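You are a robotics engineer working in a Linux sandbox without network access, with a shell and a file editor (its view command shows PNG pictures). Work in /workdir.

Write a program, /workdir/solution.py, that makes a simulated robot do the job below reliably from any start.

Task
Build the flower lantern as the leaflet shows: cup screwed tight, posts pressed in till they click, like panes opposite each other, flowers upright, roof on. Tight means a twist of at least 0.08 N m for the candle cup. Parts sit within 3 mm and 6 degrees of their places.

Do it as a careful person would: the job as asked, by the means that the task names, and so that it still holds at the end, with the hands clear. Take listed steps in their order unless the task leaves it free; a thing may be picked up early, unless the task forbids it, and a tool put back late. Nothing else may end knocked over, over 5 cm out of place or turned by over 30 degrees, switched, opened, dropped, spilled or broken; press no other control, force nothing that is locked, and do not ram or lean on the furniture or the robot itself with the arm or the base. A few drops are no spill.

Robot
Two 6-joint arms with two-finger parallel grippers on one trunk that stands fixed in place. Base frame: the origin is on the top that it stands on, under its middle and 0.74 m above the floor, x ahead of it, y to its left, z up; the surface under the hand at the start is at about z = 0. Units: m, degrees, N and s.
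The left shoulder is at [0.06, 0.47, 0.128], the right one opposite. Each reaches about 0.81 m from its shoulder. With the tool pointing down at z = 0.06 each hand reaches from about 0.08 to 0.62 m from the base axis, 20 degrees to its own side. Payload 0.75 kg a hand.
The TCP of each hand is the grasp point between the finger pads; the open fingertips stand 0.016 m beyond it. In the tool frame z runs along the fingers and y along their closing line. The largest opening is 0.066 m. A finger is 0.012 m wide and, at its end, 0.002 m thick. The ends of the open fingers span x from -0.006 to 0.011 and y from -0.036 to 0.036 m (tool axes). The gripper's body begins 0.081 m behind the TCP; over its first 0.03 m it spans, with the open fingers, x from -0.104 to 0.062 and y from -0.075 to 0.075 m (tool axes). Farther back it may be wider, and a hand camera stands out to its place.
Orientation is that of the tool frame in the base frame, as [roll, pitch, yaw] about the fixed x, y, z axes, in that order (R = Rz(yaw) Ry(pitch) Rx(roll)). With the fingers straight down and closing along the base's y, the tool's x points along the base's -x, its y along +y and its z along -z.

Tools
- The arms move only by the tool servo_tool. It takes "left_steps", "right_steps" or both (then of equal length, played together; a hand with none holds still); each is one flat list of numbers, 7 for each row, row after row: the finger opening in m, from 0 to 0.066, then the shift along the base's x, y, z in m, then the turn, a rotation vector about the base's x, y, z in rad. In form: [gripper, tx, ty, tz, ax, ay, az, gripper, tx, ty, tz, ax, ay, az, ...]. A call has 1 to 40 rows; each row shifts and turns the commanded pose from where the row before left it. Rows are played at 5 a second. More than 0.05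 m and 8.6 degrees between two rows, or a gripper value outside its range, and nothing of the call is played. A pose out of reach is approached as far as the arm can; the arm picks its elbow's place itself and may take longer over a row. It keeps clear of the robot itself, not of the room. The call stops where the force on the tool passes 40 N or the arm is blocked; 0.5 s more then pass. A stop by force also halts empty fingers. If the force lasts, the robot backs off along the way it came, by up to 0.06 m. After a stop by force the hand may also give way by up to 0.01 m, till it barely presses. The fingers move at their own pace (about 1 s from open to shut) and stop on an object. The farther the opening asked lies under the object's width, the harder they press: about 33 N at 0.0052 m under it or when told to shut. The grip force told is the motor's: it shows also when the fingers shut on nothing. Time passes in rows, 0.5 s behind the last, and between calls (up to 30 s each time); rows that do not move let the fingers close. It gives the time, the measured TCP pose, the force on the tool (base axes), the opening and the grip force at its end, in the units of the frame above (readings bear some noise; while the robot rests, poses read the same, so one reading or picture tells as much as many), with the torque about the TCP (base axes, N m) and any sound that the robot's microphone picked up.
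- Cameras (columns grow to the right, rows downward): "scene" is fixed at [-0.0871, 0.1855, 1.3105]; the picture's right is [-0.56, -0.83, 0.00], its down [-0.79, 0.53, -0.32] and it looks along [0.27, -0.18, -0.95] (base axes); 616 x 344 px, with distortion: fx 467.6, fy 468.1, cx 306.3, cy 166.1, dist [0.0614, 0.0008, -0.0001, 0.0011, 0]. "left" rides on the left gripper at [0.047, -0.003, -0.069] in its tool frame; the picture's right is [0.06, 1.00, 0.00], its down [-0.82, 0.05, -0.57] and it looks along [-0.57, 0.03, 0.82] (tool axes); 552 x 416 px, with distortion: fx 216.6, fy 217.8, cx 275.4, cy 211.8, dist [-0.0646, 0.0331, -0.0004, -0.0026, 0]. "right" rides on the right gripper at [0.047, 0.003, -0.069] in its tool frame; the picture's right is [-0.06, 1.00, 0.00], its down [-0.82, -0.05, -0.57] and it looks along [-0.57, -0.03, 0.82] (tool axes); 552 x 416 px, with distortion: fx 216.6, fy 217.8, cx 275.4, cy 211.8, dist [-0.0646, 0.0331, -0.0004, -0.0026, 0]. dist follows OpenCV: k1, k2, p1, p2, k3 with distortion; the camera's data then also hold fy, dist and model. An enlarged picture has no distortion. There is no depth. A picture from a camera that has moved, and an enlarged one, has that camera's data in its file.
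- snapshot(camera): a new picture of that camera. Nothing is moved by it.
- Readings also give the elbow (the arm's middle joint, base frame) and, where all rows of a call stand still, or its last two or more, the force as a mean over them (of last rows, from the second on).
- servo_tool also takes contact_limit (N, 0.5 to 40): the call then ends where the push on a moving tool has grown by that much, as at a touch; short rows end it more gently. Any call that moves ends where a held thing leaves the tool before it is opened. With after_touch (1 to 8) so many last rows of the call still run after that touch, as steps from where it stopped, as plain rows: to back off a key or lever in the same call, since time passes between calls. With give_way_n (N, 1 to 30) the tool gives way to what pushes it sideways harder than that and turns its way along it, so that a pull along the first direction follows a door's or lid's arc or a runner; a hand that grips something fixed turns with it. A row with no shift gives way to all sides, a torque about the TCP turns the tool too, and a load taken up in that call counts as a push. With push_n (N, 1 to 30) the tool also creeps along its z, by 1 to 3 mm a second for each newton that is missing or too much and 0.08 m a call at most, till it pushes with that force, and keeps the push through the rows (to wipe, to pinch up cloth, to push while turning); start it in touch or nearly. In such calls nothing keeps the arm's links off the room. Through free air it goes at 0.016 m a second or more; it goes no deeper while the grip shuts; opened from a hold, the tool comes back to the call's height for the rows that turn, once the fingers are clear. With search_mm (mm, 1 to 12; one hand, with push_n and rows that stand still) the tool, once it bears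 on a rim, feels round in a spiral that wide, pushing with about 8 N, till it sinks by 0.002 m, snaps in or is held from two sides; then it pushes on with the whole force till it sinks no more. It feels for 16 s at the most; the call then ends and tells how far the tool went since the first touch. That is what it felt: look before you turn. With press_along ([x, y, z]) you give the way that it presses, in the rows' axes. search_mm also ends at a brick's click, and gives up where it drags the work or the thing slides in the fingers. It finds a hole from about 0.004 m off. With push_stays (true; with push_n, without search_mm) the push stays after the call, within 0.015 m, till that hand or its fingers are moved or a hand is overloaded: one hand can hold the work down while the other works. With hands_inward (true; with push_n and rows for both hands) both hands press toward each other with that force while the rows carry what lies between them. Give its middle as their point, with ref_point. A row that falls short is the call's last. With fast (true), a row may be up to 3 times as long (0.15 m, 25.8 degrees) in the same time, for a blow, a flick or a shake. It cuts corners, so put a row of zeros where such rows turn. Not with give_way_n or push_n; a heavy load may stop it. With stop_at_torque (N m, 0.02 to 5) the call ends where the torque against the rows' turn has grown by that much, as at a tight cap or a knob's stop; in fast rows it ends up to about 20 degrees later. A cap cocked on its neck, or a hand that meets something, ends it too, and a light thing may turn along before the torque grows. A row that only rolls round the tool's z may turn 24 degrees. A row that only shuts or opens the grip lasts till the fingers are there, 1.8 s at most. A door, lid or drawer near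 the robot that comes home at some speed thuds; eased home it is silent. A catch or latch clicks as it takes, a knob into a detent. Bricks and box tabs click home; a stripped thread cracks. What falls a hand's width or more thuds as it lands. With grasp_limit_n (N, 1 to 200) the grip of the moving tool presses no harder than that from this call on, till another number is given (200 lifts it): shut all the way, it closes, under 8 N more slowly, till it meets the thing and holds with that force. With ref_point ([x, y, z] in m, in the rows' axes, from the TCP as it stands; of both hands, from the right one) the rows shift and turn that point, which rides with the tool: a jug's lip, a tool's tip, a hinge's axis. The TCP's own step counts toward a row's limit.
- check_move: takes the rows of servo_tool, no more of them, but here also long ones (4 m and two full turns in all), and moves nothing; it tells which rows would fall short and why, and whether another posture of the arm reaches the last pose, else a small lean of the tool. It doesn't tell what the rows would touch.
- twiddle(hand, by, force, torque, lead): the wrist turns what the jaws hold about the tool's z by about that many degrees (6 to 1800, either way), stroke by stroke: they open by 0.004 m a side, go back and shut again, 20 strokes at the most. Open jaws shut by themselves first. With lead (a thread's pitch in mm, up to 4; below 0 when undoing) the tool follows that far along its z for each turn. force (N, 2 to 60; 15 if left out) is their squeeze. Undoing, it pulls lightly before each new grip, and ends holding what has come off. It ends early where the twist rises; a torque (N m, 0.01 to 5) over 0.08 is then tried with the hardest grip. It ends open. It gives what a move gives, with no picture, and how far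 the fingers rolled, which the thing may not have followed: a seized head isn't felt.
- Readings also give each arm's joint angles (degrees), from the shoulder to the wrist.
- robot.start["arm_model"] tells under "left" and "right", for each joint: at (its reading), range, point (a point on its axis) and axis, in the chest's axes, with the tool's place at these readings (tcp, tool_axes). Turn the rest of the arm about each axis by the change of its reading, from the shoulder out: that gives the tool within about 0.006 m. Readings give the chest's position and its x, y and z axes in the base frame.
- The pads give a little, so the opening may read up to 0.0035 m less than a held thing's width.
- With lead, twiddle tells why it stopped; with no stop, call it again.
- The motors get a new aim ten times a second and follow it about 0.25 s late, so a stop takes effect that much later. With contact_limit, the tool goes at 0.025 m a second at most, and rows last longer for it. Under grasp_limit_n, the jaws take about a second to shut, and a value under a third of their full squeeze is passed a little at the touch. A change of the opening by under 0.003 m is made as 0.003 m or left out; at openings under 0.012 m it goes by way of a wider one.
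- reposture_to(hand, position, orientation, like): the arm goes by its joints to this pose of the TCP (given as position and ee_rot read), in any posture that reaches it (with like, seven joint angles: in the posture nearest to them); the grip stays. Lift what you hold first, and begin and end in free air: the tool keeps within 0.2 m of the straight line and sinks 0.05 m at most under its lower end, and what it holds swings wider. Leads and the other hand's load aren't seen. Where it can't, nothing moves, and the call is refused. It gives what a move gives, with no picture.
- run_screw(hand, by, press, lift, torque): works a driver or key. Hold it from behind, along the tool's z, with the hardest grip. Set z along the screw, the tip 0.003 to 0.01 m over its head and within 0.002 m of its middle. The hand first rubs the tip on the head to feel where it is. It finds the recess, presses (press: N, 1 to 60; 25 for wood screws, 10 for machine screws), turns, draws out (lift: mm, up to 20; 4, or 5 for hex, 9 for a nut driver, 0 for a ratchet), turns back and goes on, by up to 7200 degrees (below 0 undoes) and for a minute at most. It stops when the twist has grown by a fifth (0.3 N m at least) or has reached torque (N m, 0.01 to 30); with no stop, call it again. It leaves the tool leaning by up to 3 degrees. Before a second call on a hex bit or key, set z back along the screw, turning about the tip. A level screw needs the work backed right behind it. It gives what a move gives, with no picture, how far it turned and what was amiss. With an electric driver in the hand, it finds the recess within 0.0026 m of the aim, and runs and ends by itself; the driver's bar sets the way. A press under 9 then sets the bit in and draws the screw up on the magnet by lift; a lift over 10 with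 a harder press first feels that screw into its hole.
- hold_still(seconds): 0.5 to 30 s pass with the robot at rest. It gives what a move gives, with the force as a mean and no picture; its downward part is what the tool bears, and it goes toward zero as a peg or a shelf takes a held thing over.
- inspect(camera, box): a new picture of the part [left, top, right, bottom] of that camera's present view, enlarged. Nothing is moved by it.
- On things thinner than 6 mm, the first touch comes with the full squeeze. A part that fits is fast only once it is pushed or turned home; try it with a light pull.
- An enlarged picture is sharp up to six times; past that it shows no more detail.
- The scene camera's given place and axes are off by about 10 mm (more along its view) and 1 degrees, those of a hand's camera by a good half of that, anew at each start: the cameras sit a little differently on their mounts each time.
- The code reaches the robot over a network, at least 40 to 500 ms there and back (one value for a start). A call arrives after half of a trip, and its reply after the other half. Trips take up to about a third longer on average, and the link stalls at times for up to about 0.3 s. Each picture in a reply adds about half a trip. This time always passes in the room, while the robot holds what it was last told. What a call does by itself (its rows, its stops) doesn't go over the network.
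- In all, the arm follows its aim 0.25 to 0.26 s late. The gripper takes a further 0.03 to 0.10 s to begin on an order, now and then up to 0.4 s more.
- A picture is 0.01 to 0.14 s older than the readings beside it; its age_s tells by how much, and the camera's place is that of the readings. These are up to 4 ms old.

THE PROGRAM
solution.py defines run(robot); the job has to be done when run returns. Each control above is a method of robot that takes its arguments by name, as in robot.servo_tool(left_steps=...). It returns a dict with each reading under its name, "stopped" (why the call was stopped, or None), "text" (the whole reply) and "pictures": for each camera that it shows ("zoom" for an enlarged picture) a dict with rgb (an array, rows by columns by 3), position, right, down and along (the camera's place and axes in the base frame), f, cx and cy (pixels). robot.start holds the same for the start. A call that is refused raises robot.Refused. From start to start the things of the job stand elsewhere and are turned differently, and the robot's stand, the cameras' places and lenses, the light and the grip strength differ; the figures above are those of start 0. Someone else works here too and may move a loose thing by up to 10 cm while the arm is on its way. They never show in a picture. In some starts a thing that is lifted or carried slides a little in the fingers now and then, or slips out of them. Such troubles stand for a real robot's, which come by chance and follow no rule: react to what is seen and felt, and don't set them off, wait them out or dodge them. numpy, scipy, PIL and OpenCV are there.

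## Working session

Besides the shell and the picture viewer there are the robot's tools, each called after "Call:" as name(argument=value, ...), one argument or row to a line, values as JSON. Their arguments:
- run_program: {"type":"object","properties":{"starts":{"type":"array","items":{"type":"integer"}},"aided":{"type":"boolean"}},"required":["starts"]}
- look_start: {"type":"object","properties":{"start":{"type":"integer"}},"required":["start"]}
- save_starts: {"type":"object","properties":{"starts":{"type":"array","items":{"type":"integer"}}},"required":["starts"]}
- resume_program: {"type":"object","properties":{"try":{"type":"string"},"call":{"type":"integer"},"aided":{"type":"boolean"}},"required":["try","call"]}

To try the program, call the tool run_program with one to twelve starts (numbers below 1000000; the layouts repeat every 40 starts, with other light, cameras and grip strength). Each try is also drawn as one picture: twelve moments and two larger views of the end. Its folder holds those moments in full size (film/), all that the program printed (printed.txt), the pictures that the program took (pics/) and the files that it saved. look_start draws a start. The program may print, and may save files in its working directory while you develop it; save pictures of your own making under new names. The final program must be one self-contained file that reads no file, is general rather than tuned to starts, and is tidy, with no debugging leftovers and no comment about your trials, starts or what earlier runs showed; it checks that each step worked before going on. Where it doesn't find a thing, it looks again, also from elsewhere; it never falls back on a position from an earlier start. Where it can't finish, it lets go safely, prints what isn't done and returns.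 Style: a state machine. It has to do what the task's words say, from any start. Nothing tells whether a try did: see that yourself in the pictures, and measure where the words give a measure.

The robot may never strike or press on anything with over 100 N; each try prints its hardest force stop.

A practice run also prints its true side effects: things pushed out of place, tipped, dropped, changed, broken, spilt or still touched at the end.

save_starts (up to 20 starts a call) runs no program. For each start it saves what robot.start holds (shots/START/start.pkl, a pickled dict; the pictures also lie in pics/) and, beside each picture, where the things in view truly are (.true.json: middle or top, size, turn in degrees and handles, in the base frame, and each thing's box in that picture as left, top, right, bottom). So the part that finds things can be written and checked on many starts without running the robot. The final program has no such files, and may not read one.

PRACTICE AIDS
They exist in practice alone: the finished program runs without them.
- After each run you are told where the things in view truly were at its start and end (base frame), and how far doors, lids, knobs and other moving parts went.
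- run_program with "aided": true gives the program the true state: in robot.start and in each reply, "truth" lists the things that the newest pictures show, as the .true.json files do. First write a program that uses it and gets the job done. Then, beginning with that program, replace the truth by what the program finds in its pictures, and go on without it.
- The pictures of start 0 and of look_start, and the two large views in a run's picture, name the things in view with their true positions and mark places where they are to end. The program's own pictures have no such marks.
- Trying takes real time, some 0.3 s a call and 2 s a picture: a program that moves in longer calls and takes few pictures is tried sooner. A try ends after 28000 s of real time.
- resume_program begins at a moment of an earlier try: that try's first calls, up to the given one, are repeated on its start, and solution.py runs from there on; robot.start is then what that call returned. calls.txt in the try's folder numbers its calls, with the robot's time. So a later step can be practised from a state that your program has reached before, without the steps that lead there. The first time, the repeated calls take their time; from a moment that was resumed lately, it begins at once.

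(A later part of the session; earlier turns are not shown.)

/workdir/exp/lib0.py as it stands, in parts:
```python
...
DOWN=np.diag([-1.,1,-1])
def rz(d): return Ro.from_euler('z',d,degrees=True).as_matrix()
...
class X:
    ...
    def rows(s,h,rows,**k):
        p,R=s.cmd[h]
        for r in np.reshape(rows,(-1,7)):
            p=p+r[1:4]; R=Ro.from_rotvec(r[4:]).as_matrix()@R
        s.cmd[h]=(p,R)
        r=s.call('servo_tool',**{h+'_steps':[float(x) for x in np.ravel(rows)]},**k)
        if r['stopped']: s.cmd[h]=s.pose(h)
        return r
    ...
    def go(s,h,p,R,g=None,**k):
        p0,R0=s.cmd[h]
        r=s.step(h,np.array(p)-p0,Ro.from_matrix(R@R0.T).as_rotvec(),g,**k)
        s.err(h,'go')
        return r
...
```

View /workdir/tmp/m.png

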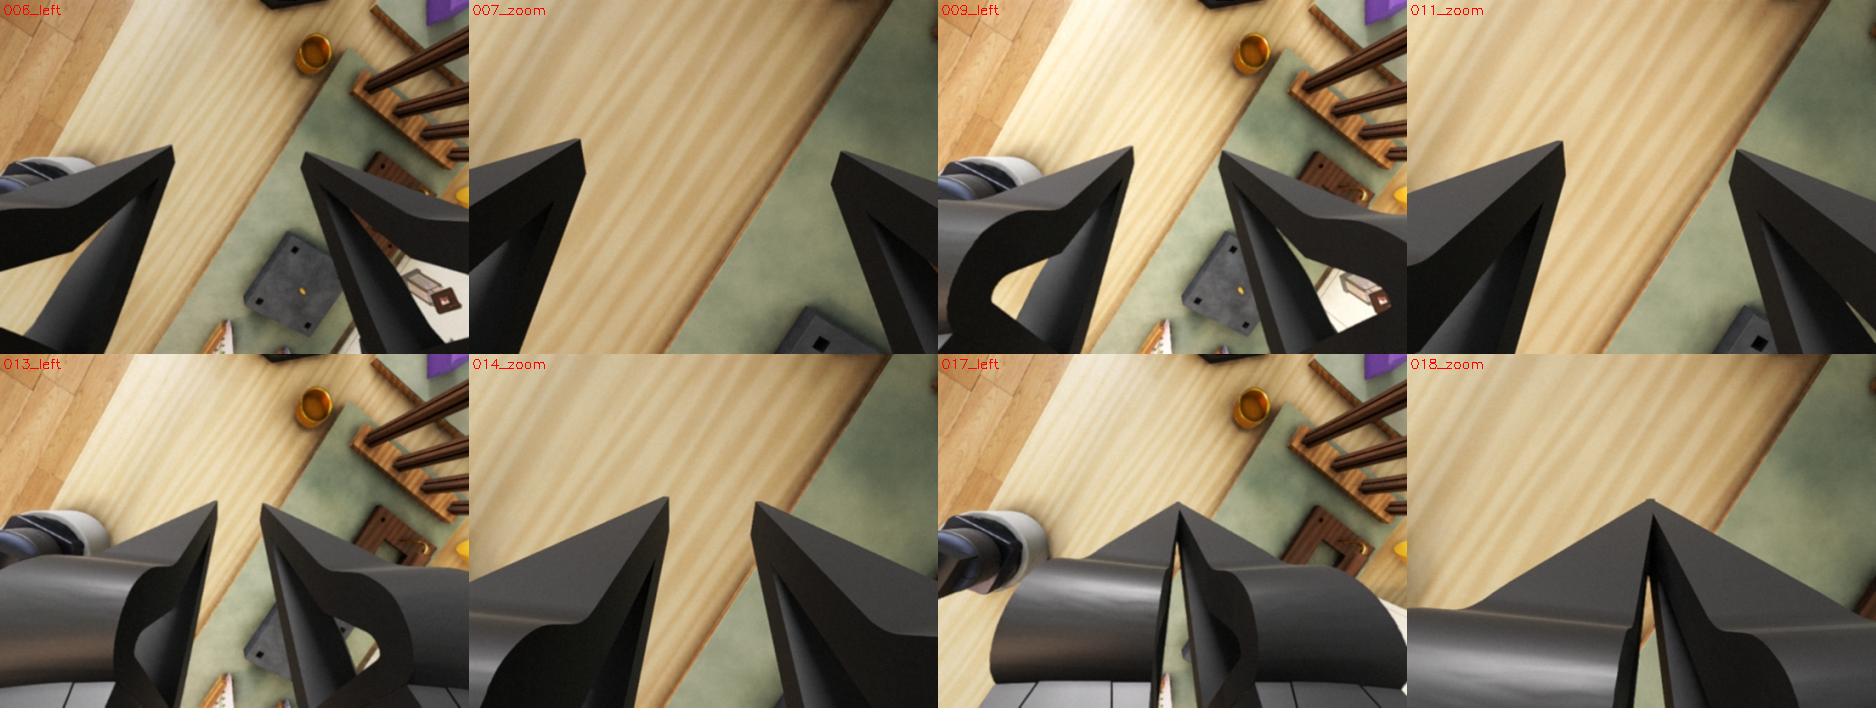

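```bash
cd /workdir; mkdir -p src; cat > src/a_geometry.py <<'E'
"""Builds the flower lantern with two arms, guided by the hand cameras.

Every part is found by fitting its edges to pictures.  The same fits calibrate the arms as the job
goes on.  A planner picks the hand and the grasp for each part, and a state machine works through the
leaflet's steps and checks each of them.  Lengths are in metres, poses are 4 x 4 matrices.
"""
import itertools

import cv2
import numpy as np
from scipy.ndimage import gaussian_filter1d
from scipy.spatial.transform import Rotation

MM = 1e-3
DEG = np.pi / 180
EX, EY, EZ = np.eye(3)


# ---------------------------------------------------------------- poses

def unit(v):
    v = np.asarray(v, float)
    return v / (np.linalg.norm(v, axis=-1, keepdims=True) + 1e-12)


def norm(v):
    return float(np.linalg.norm(v))


def pose(rotation=None, position=None):
    T = np.eye(4)
    if rotation is not None:
        T[:3, :3] = rotation
    if position is not None:
        T[:3, 3] = position
    return T


def shift(x=0.0, y=0.0, z=0.0):
    return pose(position=(x, y, z))


def rodrigues(vector):
    return cv2.Rodrigues(np.array(vector, float))[0]


def rotvec(R):
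    return Rotation.from_matrix(R[:3, :3]).as_rotvec()


def turn(axis, degrees):
    return pose(rodrigues(unit(axis) * degrees * DEG))


def inv(T):
    return pose(T[:3, :3].T, -T[:3, :3].T @ T[:3, 3])


def apply(T, points):
    return np.asarray(points, float) @ T[:3, :3].T + T[:3, 3]


def nudge(six):
    """The pose made of a shift and a rotation vector."""
    return pose(rodrigues(six[3:]), six[:3])


def as_six(T):
    return np.r_[T[:3, 3], rotvec(T)]


def moved(T, offset):
    """T shifted along the base's axes."""
    return pose(T[:3, :3], T[:3, 3] + offset)


def blend(A, B, share):
    return pose(rodrigues(rotvec(B @ inv(A)) * share) @ A[:3, :3], A[:3, 3] + (B[:3, 3] - A[:3, 3]) * share)


def apart(A, B):
    """Distance and angle (degrees) between two poses."""
    return norm(A[:3, 3] - B[:3, 3]), norm(rotvec(A[:3, :3] @ B[:3, :3].T)) / DEG


def angle(u, v):
    return float(np.arccos(np.clip(unit(u) @ unit(v), -1, 1))) / DEG


def heading(v):
    return float(np.arctan2(v[1], v[0])) / DEG


def align(u, v):
    """The least rotation that takes direction u to direction v."""
    axis = np.cross(u, v)
    if norm(axis) < 1e-9:
        axis = np.cross(u, EX if abs(unit(u)[0]) < 0.9 else EY)
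    return turn(axis, angle(u, v))


def frame(z, y):
    """The orientation with this z axis whose y axis is nearest to the given one."""
    z = unit(z)
    x = unit(np.cross(y, z))
    return np.column_stack([x, np.cross(z, x), z])


def skew(v):
    return np.array([[0, -v[2], v[1]], [v[2], 0, -v[0]], [-v[1], v[0], 0.0]])


def spread(position, degrees):
    """Covariance of a pose from its standard deviations."""
    return np.diag(np.r_[np.ones(3) * position, np.ones(3) * degrees * DEG] ** 2)

E
cat > src/b_kinematics.py <<'E'

# ---------------------------------------------------------------- arm kinematics

def _about_y(a):
    c, s = np.cos(a), np.sin(a)
    return np.array([[c, 0, s], [0, 1, 0], [-s, 0, c]])


def _about_z(a):
    c, s = np.cos(a), np.sin(a)
    return np.array([[c, -s, 0], [s, c, 0], [0, 0, 1]])


class Kinematics:
    """One arm's six joints (radians), with the link lengths that the robot tells."""

    JOINTS = [0, 1, 3, 4, 5, 6]

    def __init__(self, start, hand):
        model = start['arm_model'][hand]
        points, axes = np.array(model['point']), np.array(model['axis'])
        self.sense = np.sign(axes[0][2])
        self.shoulder = np.round(points[1] + start['chest position'], 3)
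        self.upper = norm(points[3] - points[1])
        self.fore = norm(points[5] - points[3])
        self.hand = norm(model['tcp'] - points[5])
        link = points[3] - points[1]
        outward = np.cross(axes[1], EZ)
        self.bend = np.arctan2(link @ outward, link[2]) - model['at'][1] * DEG
        self.limits = np.array(model['range'])[self.JOINTS] * DEG

    def chain(self, q):
        """The tool's pose, and a point and the axis of every joint."""
        R1 = _about_z(self.sense * q[0])
        elbow = self.shoulder + R1 @ _about_y(q[1] + self.bend)[:, 2] * self.upper
        R3 = R1 @ _about_y(q[1] + q[2])
        wrist = elbow + R3[:, 2] * self.fore
        R4 = R3 @ _about_z(self.sense * q[3])
        R6 = R4 @ _about_y(q[4]) @ _about_z(self.sense * q[5])
        points = np.array([self.shoulder, self.shoulder, elbow, wrist, wrist, wrist])
        axes = np.array([self.sense * EZ, R1[:, 1], R1[:, 1], self.sense * R3[:, 2], R4[:, 1], self.sense * R6[:, 2]])
        return pose(R6, wrist + R6[:, 2] * self.hand), points, axes

    def forward(self, q):
        return self.chain(q)[0]

    def jacobian(self, q):
        """Shift of the TCP and turn of the tool, in base axes, for each joint."""
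        T, points, axes = self.chain(q)
        return np.vstack([np.cross(axes, T[:3, 3] - points).T, axes.T])

    def inverse(self, T):
        """Joint angles with the elbow up and the wrist bent down, or None out of reach."""
        w = T[:3, 3] - T[:3, 2] * self.hand - self.shoulder
        reach = norm(w)
        cosine = (reach ** 2 - self.upper ** 2 - self.fore ** 2) / (2 * self.upper * self.fore)
        if abs(cosine) >= 1:
            return None
        knee = np.arccos(cosine)
        lean = np.arctan2(np.hypot(w[0], w[1]), w[2]) - np.arctan2(self.fore * np.sin(knee),
                                                                   self.upper + self.fore * cosine)
        swing = np.arctan2(w[1], w[0])
        W = (_about_z(swing) @ _about_y(lean + knee)).T @ T[:3, :3]
        return np.array([self.sense * swing, lean - self.bend, knee + self.bend,
                         self.sense * np.arctan2(W[1, 2], W[0, 2]), np.arccos(np.clip(W[2, 2], -1, 1)),
                         self.sense * np.arctan2(W[2, 1], -W[2, 0])])

    def slack(self, q):
        """How far (degrees) a posture is from the joints' ends and from the singular postures."""
        if q is None:
            return -90.0
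        ends = np.minimum(q - self.limits[:, 0], self.limits[:, 1] - q).min()
        return min(ends, q[2] - self.bend - 8 * DEG, q[4] - 10 * DEG, 125 * DEG - abs(q[3]),
                   155 * DEG - q[2], 130 * DEG - abs(q[0])) / DEG

E
cat > dev.py <<'E'
import glob,pickle,json
for f in sorted(glob.glob('/workdir/src/*.py')): exec(compile(open(f).read(),f,'exec'))
np.set_printoptions(precision=3,suppress=True,linewidth=200)
def readpose(r,h): return pose(Rotation.from_euler('xyz',r[h+'_ee_rot'],degrees=True).as_matrix(),r[h+'_position'])
E
cat > tmp/a2.py <<'E'
import sys; sys.path.insert(0,'/workdir')
from dev import *
for run,h in (('25','left'),('25','right'),('3','left')):
    D=pickle.load(open(f'runs/006_start{run}/log.pkl','rb'))
    K=Kinematics(D['start'],h)
    print(K.shoulder,K.upper,K.fore,K.hand,K.bend/DEG)
    qp=None
    for i,m in enumerate(D['moves']):
        if h+'_steps' not in m['k']: continue
        r=m['read']
        if any('out of reach' in k for k in r): print('short'); break
        q=K.inverse(readpose(r,h)); qc=K.inverse(pose(m['cmd'][h][1],m['cmd'][h][0]))
        tau=K.jacobian(q).T@np.r_[r[h+'_ft_force'],r[h+'_torque']]
        if qp is not None: print(i,'dq',np.round((q-qp)/DEG),'err',np.round((q-qc)/DEG,2),'tau',np.round(tau,2), np.abs(q/DEG-np.array(r[h+'_joint angles'])[K.JOINTS]).max().round(2))
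        qp=q
E
python3 tmp/a2.py
```

```text
[0.06  0.47  0.128] 0.30586895886964405 0.29995049591557604 0.19973009287536017 11.220693321326904
2 dq [ 26.  38. -18.   6.   9. -32.] err [-0.56 -0.81  0.26  0.91  0.38  0.63] tau [ 0.02  0.02  1.68 -0.2   0.9   0.05] 0.08
3 dq [ 0.  0. -0. -0.  0. -0.] err [-0.5  -0.69  0.12  0.83  0.43  0.47] tau [0.25 0.32 1.17 0.08 0.43 0.01] 0.09
4 dq [-0.  0. -0.  0.  0. -0.] err [-0.51 -0.62 -0.01  0.88  0.49  0.41] tau [0.25 0.03 1.52 0.05 0.84 0.04] 0.07
5 dq [ 0.  0. -0. -0.  0. -0.] err [-0.46 -0.55 -0.09  0.88  0.59  0.36] tau [ 0.34  0.    1.43  0.12  0.73 -0.02] 0.09
6 dq [ 0.  0. -0.  0.  0. -0.] err [-0.46 -0.53 -0.12  0.88  0.6   0.02] tau [ 0.14 -0.17  0.32  0.11  0.46 -0.07] 0.07
7 dq [ -6.  -1. -18.  -6. -10.  52.] err [ 0.31  0.68 -0.47  0.08  0.96 -0.07] tau [ 0.02  0.93  1.26  0.08  0.64 -0.06] 0.05
short
[ 0.06  -0.47   0.128] 0.30586475769529253 0.2999992833324773 0.1997193530932844 11.231440456664263
31 dq [ 26.  39. -18.   6.   9. -32.] err [-0.44 -0.7   1.11  0.55 -0.51  0.06] tau [-0.02  0.14  2.05 -0.27  0.96  0.02] 0.03
32 dq [ 0.  0. -0.  0.  0.  0.] err [-0.43 -0.57  0.77  0.56 -0.3   0.09] tau [ 0.07  0.14  1.84 -0.13  0.81  0.06] 0.06
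33 dq [ 0. -0. -0. -0. -0.  0.] err [-0.28 -0.58  0.76  0.47 -0.37  0.1 ] tau [ 0.28 -0.04  1.61  0.09  0.84 -0.02] 0.13
34 dq [ 0.  0. -0.  0.  0. -0.] err [-0.24 -0.23  0.42  0.51  0.03  0.07] tau [ 0.11  0.05  1.93 -0.14  0.95  0.01] 0.11
35 dq [ 0.  0. -0. -0. -0.  0.] err [-0.24 -0.23  0.4   0.5  -0.05  0.07] tau [0.04 0.16 0.32 0.01 0.3  0.03] 0.09
36 dq [ -7.  -1. -17.  -6. -10.  52.] err [ 0.07  0.65  1.07 -0.07 -0.06 -0.36] tau [-0.17  1.09  1.03  0.01  0.38 -0.02] 0.06
37 dq [  4.  11.   2.  -8. -13.  38.] err [ 0.21 -0.37  1.1  -0.6  -0.33  0.02] tau [-0.4   0.64  2.    0.03  1.25 -0.01] 0.08
38 dq [-8.  0. -5. 10.  4. 20.] err [ 0.53  1.32  0.35 -1.1   0.35  0.02] tau [0.41 1.47 1.06 0.1  0.05 0.04] 0.11
short
[0.06  0.47  0.128] 0.30588942446577 0.30000738324247955 0.19972115561452172 11.225058785626622
2 dq [ 26.  39. -18.   6.   9. -32.] err [-0.68 -0.52  0.43  0.37 -0.07 -0.26] tau [ 0.24  0.37  2.17 -0.07  0.96 -0.01] 0.1
3 dq [ 0.  0. -0.  0.  0.  0.] err [-0.62 -0.4   0.1   0.41  0.13 -0.17] tau [ 0.02 -0.04  1.49 -0.09  0.78  0.02] 0.15
4 dq [ 0.  0. -0.  0.  0. -0.] err [-0.6  -0.34  0.03  0.48  0.14 -0.21] tau [0.34 0.04 1.44 0.01 0.77 0.01] 0.11
5 dq [-0.  0. -0. -0.  0.  0.] err [-0.6  -0.2  -0.06  0.46  0.28 -0.14] tau [ 0.07  0.06  1.63 -0.04  0.76 -0.03] 0.09
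6 dq [ 0. -0.  0. -0. -0. -0.] err [-0.6  -0.22 -0.01  0.41  0.27 -0.25] tau [-0.01  0.07  0.42 -0.02  0.36 -0.02] 0.08
7 dq [ -6.  -1. -18.  -6. -10.  52.] err [ 0.41  0.79 -0.17 -0.29  0.58 -0.06] tau [ 0.12  1.01  1.33  0.13  0.66 -0.  ] 0.09
short
```

```bash
cd /workdir; cat src/a_geometry.py src/b_kinematics.py > solution.py; sed -n '3,200p' exp/lib0.py | sed 's/^np.set/import pickle\nRo=Rotation\nnp.set/' >> solution.py; cp solution.py exp/base1.py; cat >> solution.py <<'E'
def run(robot):
    x=X(robot); out=[]
    for h,sg,P,R in(('left',1,[0.3,0.05,0.2],DOWN),('right',-1,[0.3,-0.25,0.22],rz(80)@DOWN)):
        K=Kinematics(robot.start,h)
        x.go(h,P,R,tail=3)
        q0=K.inverse(pose(R,P))
        def goq(qs,tag,tail=0):
            p,R=x.cmd[h]; rows=[]
            for q in list(qs)+[qs[-1]]*tail:
                T=K.forward(q); rows.append([0.066,*(T[:3,3]-p),*rotvec(T[:3,:3]@R.T)]); p,R=T[:3,3],T[:3,:3]
            r=x.rows(h,rows)
            p,R=x.pose(h)
            out.append((h,tag,r['time'],(qs[-1]-q0)/DEG,(K.inverse(pose(R,p))-q0)/DEG,K.jacobian(q0).T@np.r_[r[h+'_ft_force'],r[h+'_torque']],p-P))
        s=np.array([1,1,-1,1,1,1.])*DEG
        for a in list(np.arange(0,1.6,0.1))+list(np.arange(1.5,-1.6,-0.1))+list(np.arange(-1.5,0.01,0.1)):
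            goq([q0+s*a],'stair')
        for i in range(6): goq([q0],'rest',tail=10)
        for A,n,rep in((1.2,8,1),(1.2,16,1),(1.2,8,2),(1.0,12,2),(2,16,1)):
            for sgn in(1,-1):
                goq([q0+s*sgn*3*k/3 for k in(1,2,3)],'away'); goq([q0+s*sgn*3*k/3 for k in(2,1,0)],'back')
                qs=[q0+s*A*(1-i/n)*(-1)**i for i in range(n+1) for _ in range(rep)]
                goq(qs,f'dither {A} {n} {rep}')
        x.go(h,[0.22,0.32*sg,0.3],DOWN)
    pickle.dump(out,open('fr.pkl','wb'))
E
```

```text
(no output)
```

Call:
run_program(
  starts=[3,45],
)

```text
start 3: the program ran to its end; ended at 276 s after 202 calls; force stops 0; side effects: none; picture: runs/007_start3/film.png
truly, at the start (base frame, m): lantern plinth middle [0.313, 0.0, 0.025], turned -90.0 degrees; beeswax candle middle [0.02, 0.201, 0.032], turned 42.0 degrees; lavender pane middle [0.373, -0.155, 0.067], turned -90.0 degrees; heather pane middle [0.373, -0.28, 0.067], turned -90.0 degrees; heather pane middle [0.253, -0.155, 0.067], turned -90.0 degrees; lavender pane middle [0.253, -0.28, 0.067], turned -90.0 degrees; lantern roof middle [0.368, 0.18, 0.04], turned -90.0 degrees; candle cup middle [0.226, 0.151, 0.024], turned -144.0 degrees; grooved post middle [0.228, 0.305, 0.081], turned -90.0 degrees; grooved post middle [0.288, 0.305, 0.081], turned -90.0 degrees; grooved post middle [0.348, 0.305, 0.081], turned -90.0 degrees; grooved post middle [0.408, 0.305, 0.081], turned -90.0 degrees; flower lantern work board middle [0.313, 0.0, 0.014], turned -90.0 degrees; pink fluted bead middle [0.383, 0.45, 0.023], turned -90.0 degrees; flower lantern leaflet middle [0.566, 0.017, 0.133], turned -90.0 degrees; purple square bead middle [0.253, 0.45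, 0.024], turned -42.0 degrees
truly, at the end (base frame, m): lantern plinth middle [0.313, 0.0, 0.025], turned -90.0 degrees; beeswax candle middle [0.02, 0.201, 0.032], turned 42.0 degrees; lavender pane middle [0.373, -0.155, 0.067], turned -90.0 degrees; heather pane middle [0.373, -0.28, 0.067], turned -90.0 degrees; heather pane middle [0.253, -0.155, 0.067], turned -90.0 degrees; lavender pane middle [0.253, -0.28, 0.067], turned -90.0 degrees; lantern roof middle [0.368, 0.18, 0.04], turned -90.0 degrees; candle cup middle [0.226, 0.151, 0.024], turned -144.0 degrees; grooved post middle [0.228, 0.305, 0.081], turned -90.0 degrees; grooved post middle [0.288, 0.305, 0.081], turned -90.0 degrees; grooved post middle [0.348, 0.305, 0.081], turned -90.0 degrees; grooved post middle [0.408, 0.305, 0.081], turned -90.0 degrees; purple square bead middle [0.253, 0.45, 0.024], turned -42.0 degrees; pink fluted bead middle [0.383, 0.45, 0.023], turned -90.0 degrees; green ball bead middle [0.243, 0.55, 0.029], turned -90.0 degrees; blue cone bead middle [0.383, 0.55, 0.025], turned -90.0 degrees
go left [0.3  0.05 0.2 ] err mm [-0.9  1.1 -1.5] deg [ 0.2 -0.1 -0.2] None F [-1.6, 3.3, -1.0]
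go left [0.22 0.32 0.3 ] err mm [ 2.9 -3.1  4. ] deg [-0.1 -0.6  0.2] None F [2.9, -2.5, 3.0]
go right [ 0.3  -0.25  0.22] err mm [-0.6  2.2  0.4] deg [-0.2  1.6 -0.2] None F [4.5, 4.5, 2.0]
go right [ 0.22 -0.32  0.3 ] err mm [-1.2 -0.2 -0.1] deg [-0.1  0.4  0.5] None F [-0.4, 1.4, -4.2]

start 45: the program ran to its end; ended at 279 s after 202 calls; force stops 0; side effects: none; picture: runs/007_start45/film.png
truly, at the start (base frame, m): lantern plinth middle [0.313, 0.0, 0.025], turned -90.0 degrees; beeswax candle middle [0.507, 0.24, 0.032], turned 97.0 degrees; lavender pane middle [0.373, -0.155, 0.067], turned -90.0 degrees; heather pane middle [0.373, -0.28, 0.067], turned -90.0 degrees; heather pane middle [0.253, -0.155, 0.067], turned -90.0 degrees; lavender pane middle [0.253, -0.28, 0.067], turned -90.0 degrees; lantern roof middle [0.368, 0.18, 0.04], turned -90.0 degrees; candle cup middle [0.13, 0.15, 0.013], turned 117.0 degrees; grooved post middle [0.228, 0.305, 0.081], turned -90.0 degrees; grooved post middle [0.288, 0.305, 0.081], turned -90.0 degrees; grooved post middle [0.348, 0.305, 0.081], turned -90.0 degrees; grooved post middle [0.408, 0.305, 0.081], turned -90.0 degrees; flower lantern work board middle [0.313, 0.0, 0.014], turned -90.0 degrees; flower lantern leaflet middle [0.576, -0.017, 0.133], turned -92.0 degrees; pink fluted bead middle [0.383, 0.45, 0.023], turned -90.0 degrees; purple square bead middle [0.253, 0.45, 0.024], turned -42.0 degrees
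truly, at the end (base frame, m): lantern plinth middle [0.313, 0.0, 0.025], turned -90.0 degrees; beeswax candle middle [0.507, 0.24, 0.032], turned 97.0 degrees; lavender pane middle [0.373, -0.155, 0.067], turned -90.0 degrees; heather pane middle [0.373, -0.28, 0.067], turned -90.0 degrees; heather pane middle [0.253, -0.155, 0.067], turned -90.0 degrees; lavender pane middle [0.253, -0.28, 0.067], turned -90.0 degrees; lantern roof middle [0.368, 0.18, 0.04], turned -90.0 degrees; candle cup middle [0.13, 0.15, 0.013], turned 117.0 degrees; grooved post middle [0.228, 0.305, 0.081], turned -90.0 degrees; grooved post middle [0.288, 0.305, 0.081], turned -90.0 degrees; grooved post middle [0.348, 0.305, 0.081], turned -90.0 degrees; grooved post middle [0.408, 0.305, 0.081], turned -90.0 degrees; purple square bead middle [0.253, 0.45, 0.024], turned -42.0 degrees; pink fluted bead middle [0.383, 0.45, 0.023], turned -90.0 degrees; green ball bead middle [0.243, 0.55, 0.029], turned -90.0 degrees; blue cone bead middle [0.383, 0.55, 0.025], turned -90.0 degrees
go left [0.3  0.05 0.2 ] err mm [0.  0.3 1.5] deg [ 0.1 -0.  -0.1] None F [-4.8, 9.0, -4.6]
go left [0.22 0.32 0.3 ] err mm [ 1.3 -2.4  3.7] deg [-0.2 -0.7  0.1] None F [2.4, -3.9, 4.2]
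go right [ 0.3  -0.25  0.22] err mm [-0.6  1.6  0.5] deg [-0.2  1.7 -0. ] None F [5.8, 4.8, 2.6]
go right [ 0.22 -0.32  0.3 ] err mm [1.  0.7 0.6] deg [ 0.2  0.3 -0.1] None F [-0.1, 0.8, -2.7]
```

```bash
cd /workdir; python3 -c "import matplotlib" ; cat > tmp/a3.py <<'E'
import sys; sys.path.insert(0,'/workdir')
from dev import *
rows=[]
for run in ('3','45'):
    out=pickle.load(open(f'runs/007_start{run}/fr.pkl','rb'))
    for h in('left','right'):
        ims=[]
        for j in range(6):
            im=np.full((260,260,3),255,np.uint8)
            f=lambda a,b:(int(130+a*75),int(130-b*75))
            cv2.line(im,f(-2,-2),f(2,2),(200,200,200)); cv2.line(im,f(-2,0),f(2,0),(200,200,200));cv2.line(im,f(0,-2),f(0,2),(200,200,200))
            P=[f(o[3][j],o[4][j]) for o in out if o[0]==h and o[1] in('stair','rest')]
            cv2.polylines(im,[np.array(P)],False,(255,0,0))
            for p in P: cv2.circle(im,p,1,(0,0,255),-1)
            ims.append(im)
        rows.append(np.hstack(ims))
        if run=='45':
          for o in out:
            if o[0]==h and o[1] not in('stair','away'): print(h,o[1].ljust(18),np.round(o[4]-o[3],2),np.round(o[6]*1000,1))
cv2.imwrite('tmp/m.png',np.vstack(rows))
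E
python3 tmp/a3.py
```

```text
left rest               [ 0.03 -0.03  0.17 -0.41 -0.03  0.09] [ 0.8  1.  -0.6]
left rest               [ 0.04  0.01  0.05 -0.41  0.04  0.1 ] [ 0.8  0.8 -0.4]
left rest               [ 0.05  0.06 -0.02 -0.41  0.07  0.11] [ 0.8  0.6 -0.4]
left rest               [ 0.06  0.08 -0.08 -0.41  0.11  0.12] [ 0.8  0.5 -0.3]
left rest               [ 0.01  0.11 -0.09 -0.32  0.13  0.08] [ 0.9  0.6 -0.5]
left rest               [ 0.01  0.13 -0.12 -0.32  0.15  0.08] [ 0.9  0.5 -0.5]
left back               [ 0.31  1.46 -0.47 -0.38  0.29  0.37] [-0.1 -2.5 -9.9]
left dither 1.2 8 1     [ 0.12  0.59  0.11 -0.4  -0.01 -0.01] [ 0.5 -0.2 -5.6]
left back               [ 0.14 -0.35  0.32 -0.49 -0.13 -0.01] [0.  1.1 1.3]
left dither 1.2 8 1     [ 0.13  0.25 -0.2  -0.5   0.02  0.08] [ 1.  -0.4 -1. ]
left back               [ 0.09  1.42 -0.37 -0.16  0.24 -0.03] [  0.8  -1.8 -10.1]
left dither 1.2 16 1    [ 0.07  0.79 -0.05 -0.4  -0.04 -0.16] [ 1.3 -0.7 -6.4]
left back               [ 0.17 -0.85  1.17 -0.66 -0.57  0.11] [-0.5  2.7  1.1]
left dither 1.2 16 1    [ 0.15  0.26  0.05 -0.32 -0.16 -0.08] [ 0.2 -0.7 -2.5]
left back               [ 0.22  1.03  0.21 -0.15 -0.17  0.11] [-0.6 -1.7 -9.8]
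left dither 1.2 8 2     [ 0.21  0.31  0.2  -0.44  0.04  0.07] [-0.4  0.2 -3.7]
left back               [ 0.05 -0.49  0.78 -0.54 -0.36  0.  ] [0.4 2.2 0.1]
left dither 1.2 8 2     [ 0.25  0.49 -0.07 -0.52  0.09  0.1 ] [ 0.  -0.6 -3.8]
left back               [ 0.16  1.49 -0.58 -0.16  0.38  0.04] [ 0.4 -2.3 -9.6]
left dither 1.0 12 2    [ 0.27  0.34  0.17 -0.57  0.1   0.42] [-0.5  0.2 -3.7]
left back               [ 0.04 -0.7   1.05 -0.67 -0.39 -0.32] [0.4 3.3 0.4]
left dither 1.0 12 2    [ 0.21  0.25 -0.23 -0.55  0.13  0.06] [ 0.4 -0.4 -0.9]
left back               [ 0.13  1.41 -0.52 -0.3   0.44  0.1 ] [ 0.8 -1.5 -9.2]
left dither 2 16 1      [ 0.12  0.55  0.26 -0.45 -0.03 -0.02] [ 0.5  0.3 -6. ]
left back               [ 0.23 -0.55  0.74 -0.8  -0.41  0.16] [0.  1.7 0.8]
left dither 2 16 1      [ 0.16  0.33  0.62 -0.53 -0.22  0.11] [ 0.1  0.9 -6. ]
right rest               [-0.56 -0.09 -0.47  0.88  1.37 -0.48] [-2.3 -2.2  3. ]
right rest               [-0.53 -0.14 -0.45  0.87  1.27 -0.46] [-2.2 -2.   3.2]
right rest               [-0.53 -0.09 -0.53  0.87  1.29 -0.46] [-2.  -1.8  3.3]
right rest               [-0.54 -0.05 -0.57  0.87  1.3  -0.47] [-1.8 -1.7  3.3]
right rest               [-0.53 -0.04 -0.59  0.87  1.3  -0.45] [-1.8 -1.6  3.3]
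right rest               [-0.53 -0.01 -0.63  0.87  1.32 -0.45] [-1.7 -1.5  3.4]
right back               [-0.51  0.99 -1.19  1.15  1.48 -0.64] [-0.1  1.4  0.6]
right dither 1.2 8 1     [-0.53  0.59 -0.9   1.    1.47 -0.56] [-0.9 -0.2  1.4]
right back               [-0.8  -0.27  0.13  0.94  0.89 -0.94] [-2.1 -3.6  0.9]
right dither 1.2 8 1     [-0.8   0.47 -0.61  1.13  1.29 -0.83] [-0.7 -1.4  0.6]
right back               [-0.67  0.92 -1.    1.45  1.47 -0.61] [-0.8  1.   0.1]
right dither 1.2 16 1    [-0.71  0.45 -0.69  1.12  1.25 -0.84] [-0.7 -0.8  1.1]
right back               [-0.97 -0.17 -0.11  0.8   1.04 -0.69] [-0.8 -4.3  1.6]
right dither 1.2 16 1    [-0.75  0.53 -0.68  1.09  1.51 -0.87] [-1.1 -1.6  0.6]
right back               [-0.71  1.04 -1.26  1.4   1.84 -0.84] [-0.6  0.6  0.8]
right dither 1.2 8 2     [-0.85  0.32 -0.61  1.05  1.37 -0.98] [-0.7 -2.2  1.4]
right back               [-0.86 -0.34  0.03  0.87  0.99 -0.69] [-1.8 -4.1  1.8]
right dither 1.2 8 2     [-0.72  0.51 -0.68  1.14  1.31 -0.65] [-0.8 -0.9  0.7]
right back               [-0.4   0.73 -1.03  1.08  1.52 -0.43] [-1.2  0.9  1.3]
right dither 1.0 12 2    [-0.69  0.27 -0.69  0.88  1.24 -0.81] [-0.4 -1.5  2.1]
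right back               [-0.96 -0.35  0.04  0.94  1.05 -0.99] [-1.8 -4.5  1.8]
right dither 1.0 12 2    [-0.86  0.39 -0.54  1.02  1.6  -0.88] [-1.3 -2.9  0.7]
right back               [-0.85  1.08 -1.3   1.46  1.75 -0.89] [0.2 0.5 0.7]
right dither 2 16 1      [-0.89  0.16 -0.47  1.05  1.4  -0.91] [-1.2 -2.9  1.6]
right back               [-1.   -0.27  0.04  0.99  0.76 -0.94] [-0.9 -3.8  1.4]
right dither 2 16 1      [-1.    0.11 -0.67  1.25  1.57 -1.13] [-1.2 -2.8  3. ]Traceback (most recent call last):
  File "<string>", line 1, in <module>
    import matplotlib
ModuleNotFoundError: No module named 'matplotlib'
```

View /workdir/tmp/m.png

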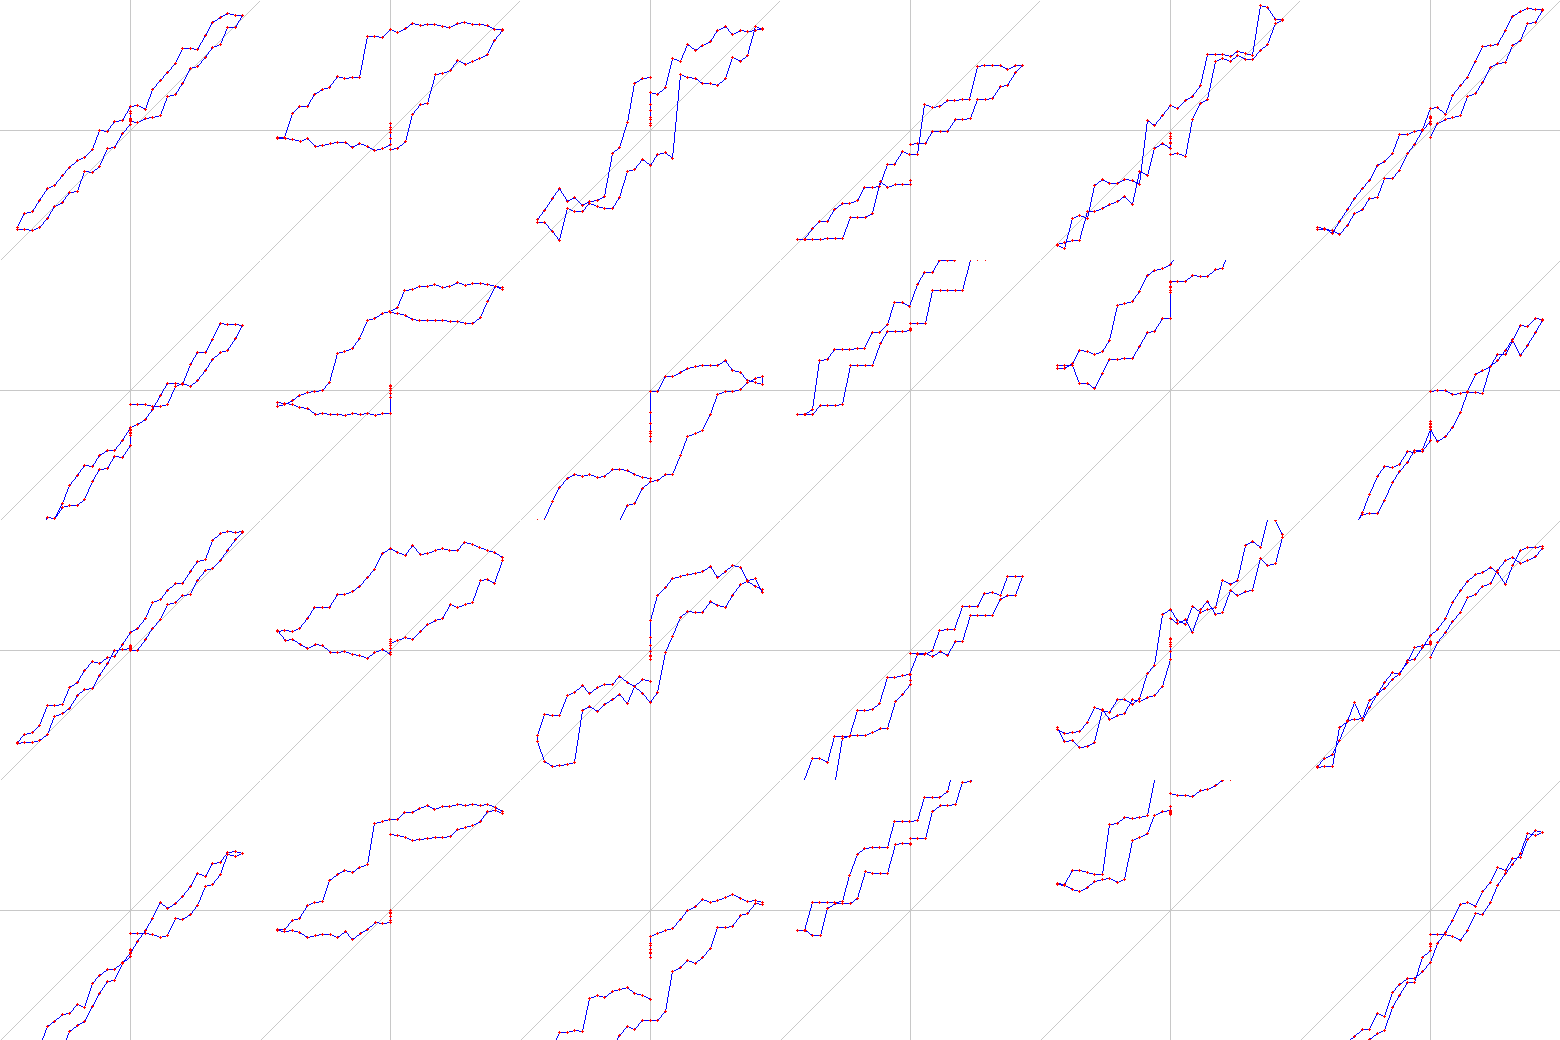

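```bash
cd /workdir; cat > tmp/a4.py <<'E'
import sys; sys.path.insert(0,'/workdir')
from dev import *
D=pickle.load(open('runs/006_start25/log.pkl','rb'))
L=[l for l in D['log'] if l['tag'].startswith('finger') and l['cam']=='right']
ims=[]
for i in (0,1,4,6):
    im=L[i]['pic']['rgb'][:,:,::-1].astype(float)/255
    im=(im**0.6*255).astype(np.uint8); im=cv2.resize(im,None,fx=1.7,fy=1.7,interpolation=cv2.INTER_CUBIC)
    for u in range(0,552,50): cv2.putText(im,str(u),(int(u*1.7),10),0,0.35,(0,0,255)); cv2.line(im,(int((u+.5)*1.7),10),(int((u+.5)*1.7),16),(0,0,255))
    for u in range(50,416,50): cv2.putText(im,str(u),(8,int(u*1.7)),0,0.35,(0,0,255)); cv2.line(im,(0,int((u+.5)*1.7)),(6,int((u+.5)*1.7)),(0,0,255))
    ims.append(im); print({k:v for k,v in L[i]['pic'].items() if k!='rgb'},L[i]['read']['right_finger_gap'])
cv2.imwrite('tmp/m.png',np.vstack([np.hstack(ims[:2]),np.hstack(ims[2:])]))
E
python3 tmp/a4.py
```

```text
{'position': array([ 0.156, -0.156,  0.284]), 'right': array([-0.833,  0.553, -0.019]), 'down': array([0.549, 0.831, 0.091]), 'along': array([ 0.066,  0.065, -0.996]), 'f': 216.6, 'cx': 275.4, 'cy': 211.8, 'fy': 217.8, 'dist': array([-0.065,  0.033, -0.   , -0.003,  0.   ]), 'model': 'radial', 'age_s': 0.096} 0.0659
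{'position': array([ 0.156, -0.156,  0.284]), 'right': array([-0.833,  0.553, -0.019]), 'down': array([0.549, 0.831, 0.091]), 'along': array([ 0.066,  0.065, -0.996]), 'f': 420.2, 'cx': 272.9, 'cy': 244.1, 'age_s': 0.096} 0.0659
{'position': array([ 0.155, -0.155,  0.284]), 'right': array([-0.836,  0.548, -0.021]), 'down': array([0.545, 0.834, 0.086]), 'along': array([ 0.065,  0.06 , -0.996]), 'f': 216.6, 'cx': 275.4, 'cy': 211.8, 'fy': 217.8, 'dist': array([-0.065,  0.033, -0.   , -0.003,  0.   ]), 'model': 'radial', 'age_s': 0.081} 0.0219
{'position': array([ 0.155, -0.155,  0.283]), 'right': array([-0.836,  0.549, -0.021]), 'down': array([0.545, 0.834, 0.087]), 'along': array([ 0.065,  0.061, -0.996]), 'f': 216.6, 'cx': 275.4, 'cy': 211.8, 'fy': 217.8, 'dist': array([-0.065,  0.033, -0.   , -0.003,  0.   ]), 'model': 'radial', 'age_s': 0.086} 0.0Traceback (most recent call last):
  File "/workdir/tmp/a4.py", line 12, in <module>
    cv2.imwrite('tmp/m.png',np.vstack([np.hstack(ims[:2]),np.hstack(ims[2:])]))
                                       ~~~~~~~~~^^^^^^^^^
    return _nx.concatenate(arrs, 1, dtype=dtype, casting=casting)
           ~~~~~~~~~~~~~~~^^^^^^^^^^^^^^^^^^^^^^^^^^^^^^^^^^^^^^^
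ValueError: all the input array dimensions except for the concatenation axis must match exactly, but along dimension 0, the array at index 0 has size 707 and the array at index 1 has size 709
```

View /workdir/tmp/m.png

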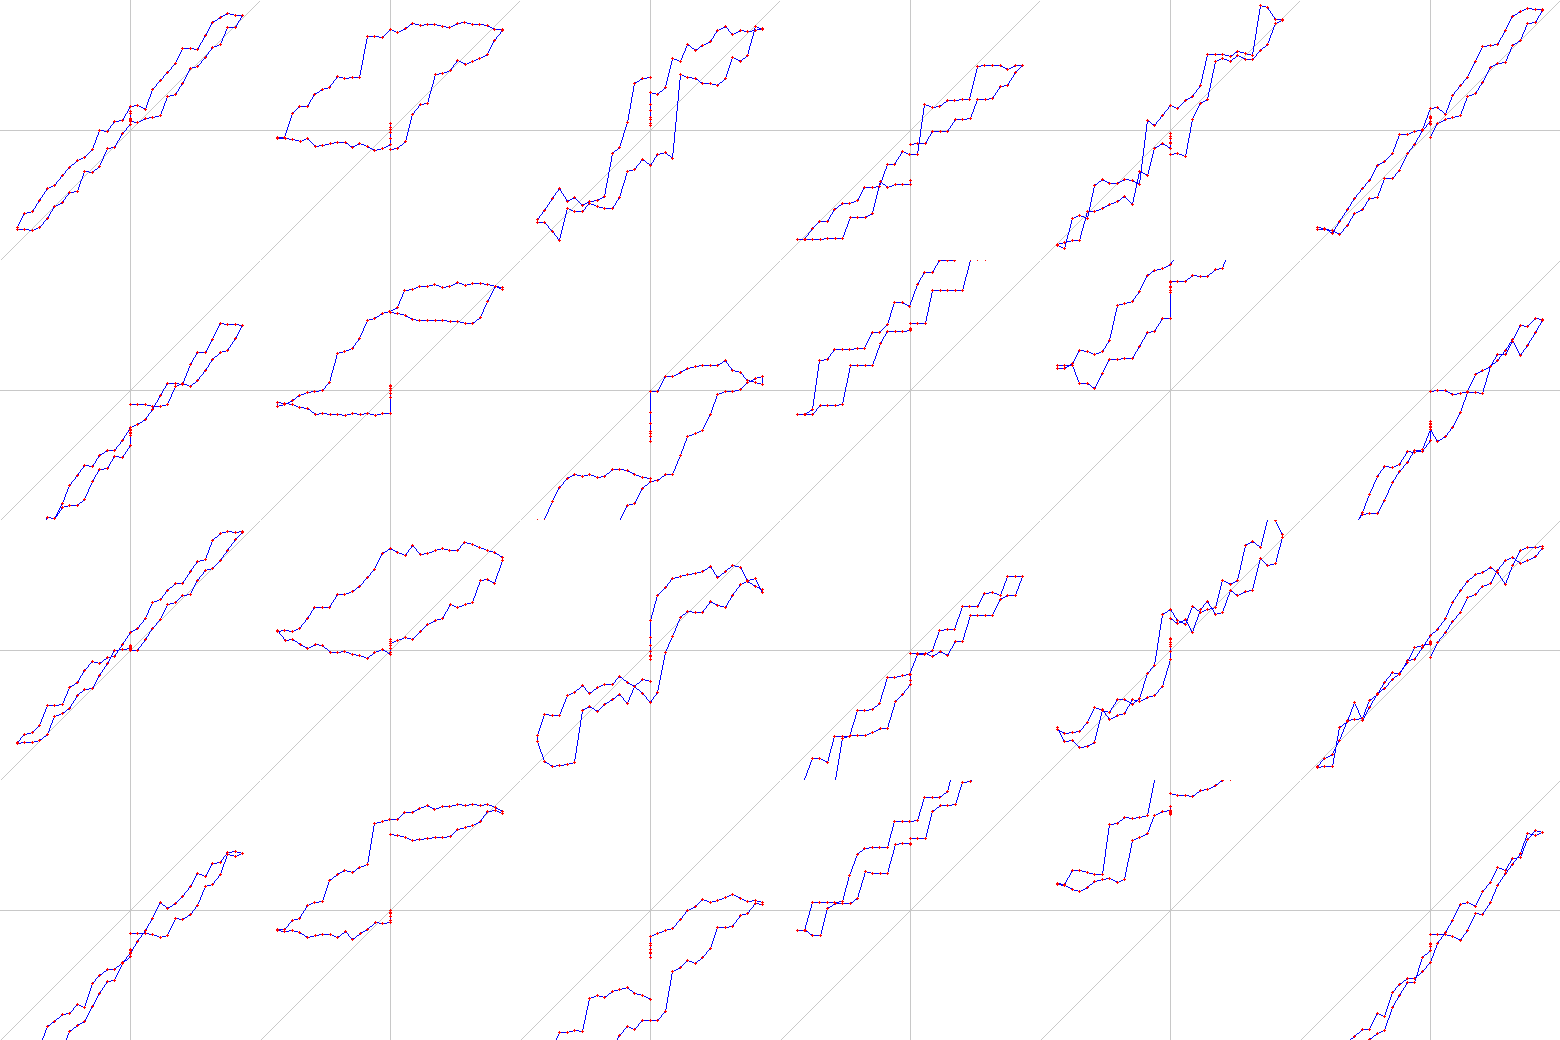

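```bash
cd /workdir; sed -i 's/ims.append(im); print.*/ims.append(im[:700,:930])/' tmp/a4.py; python3 tmp/a4.py
```

```text
(no output)
```

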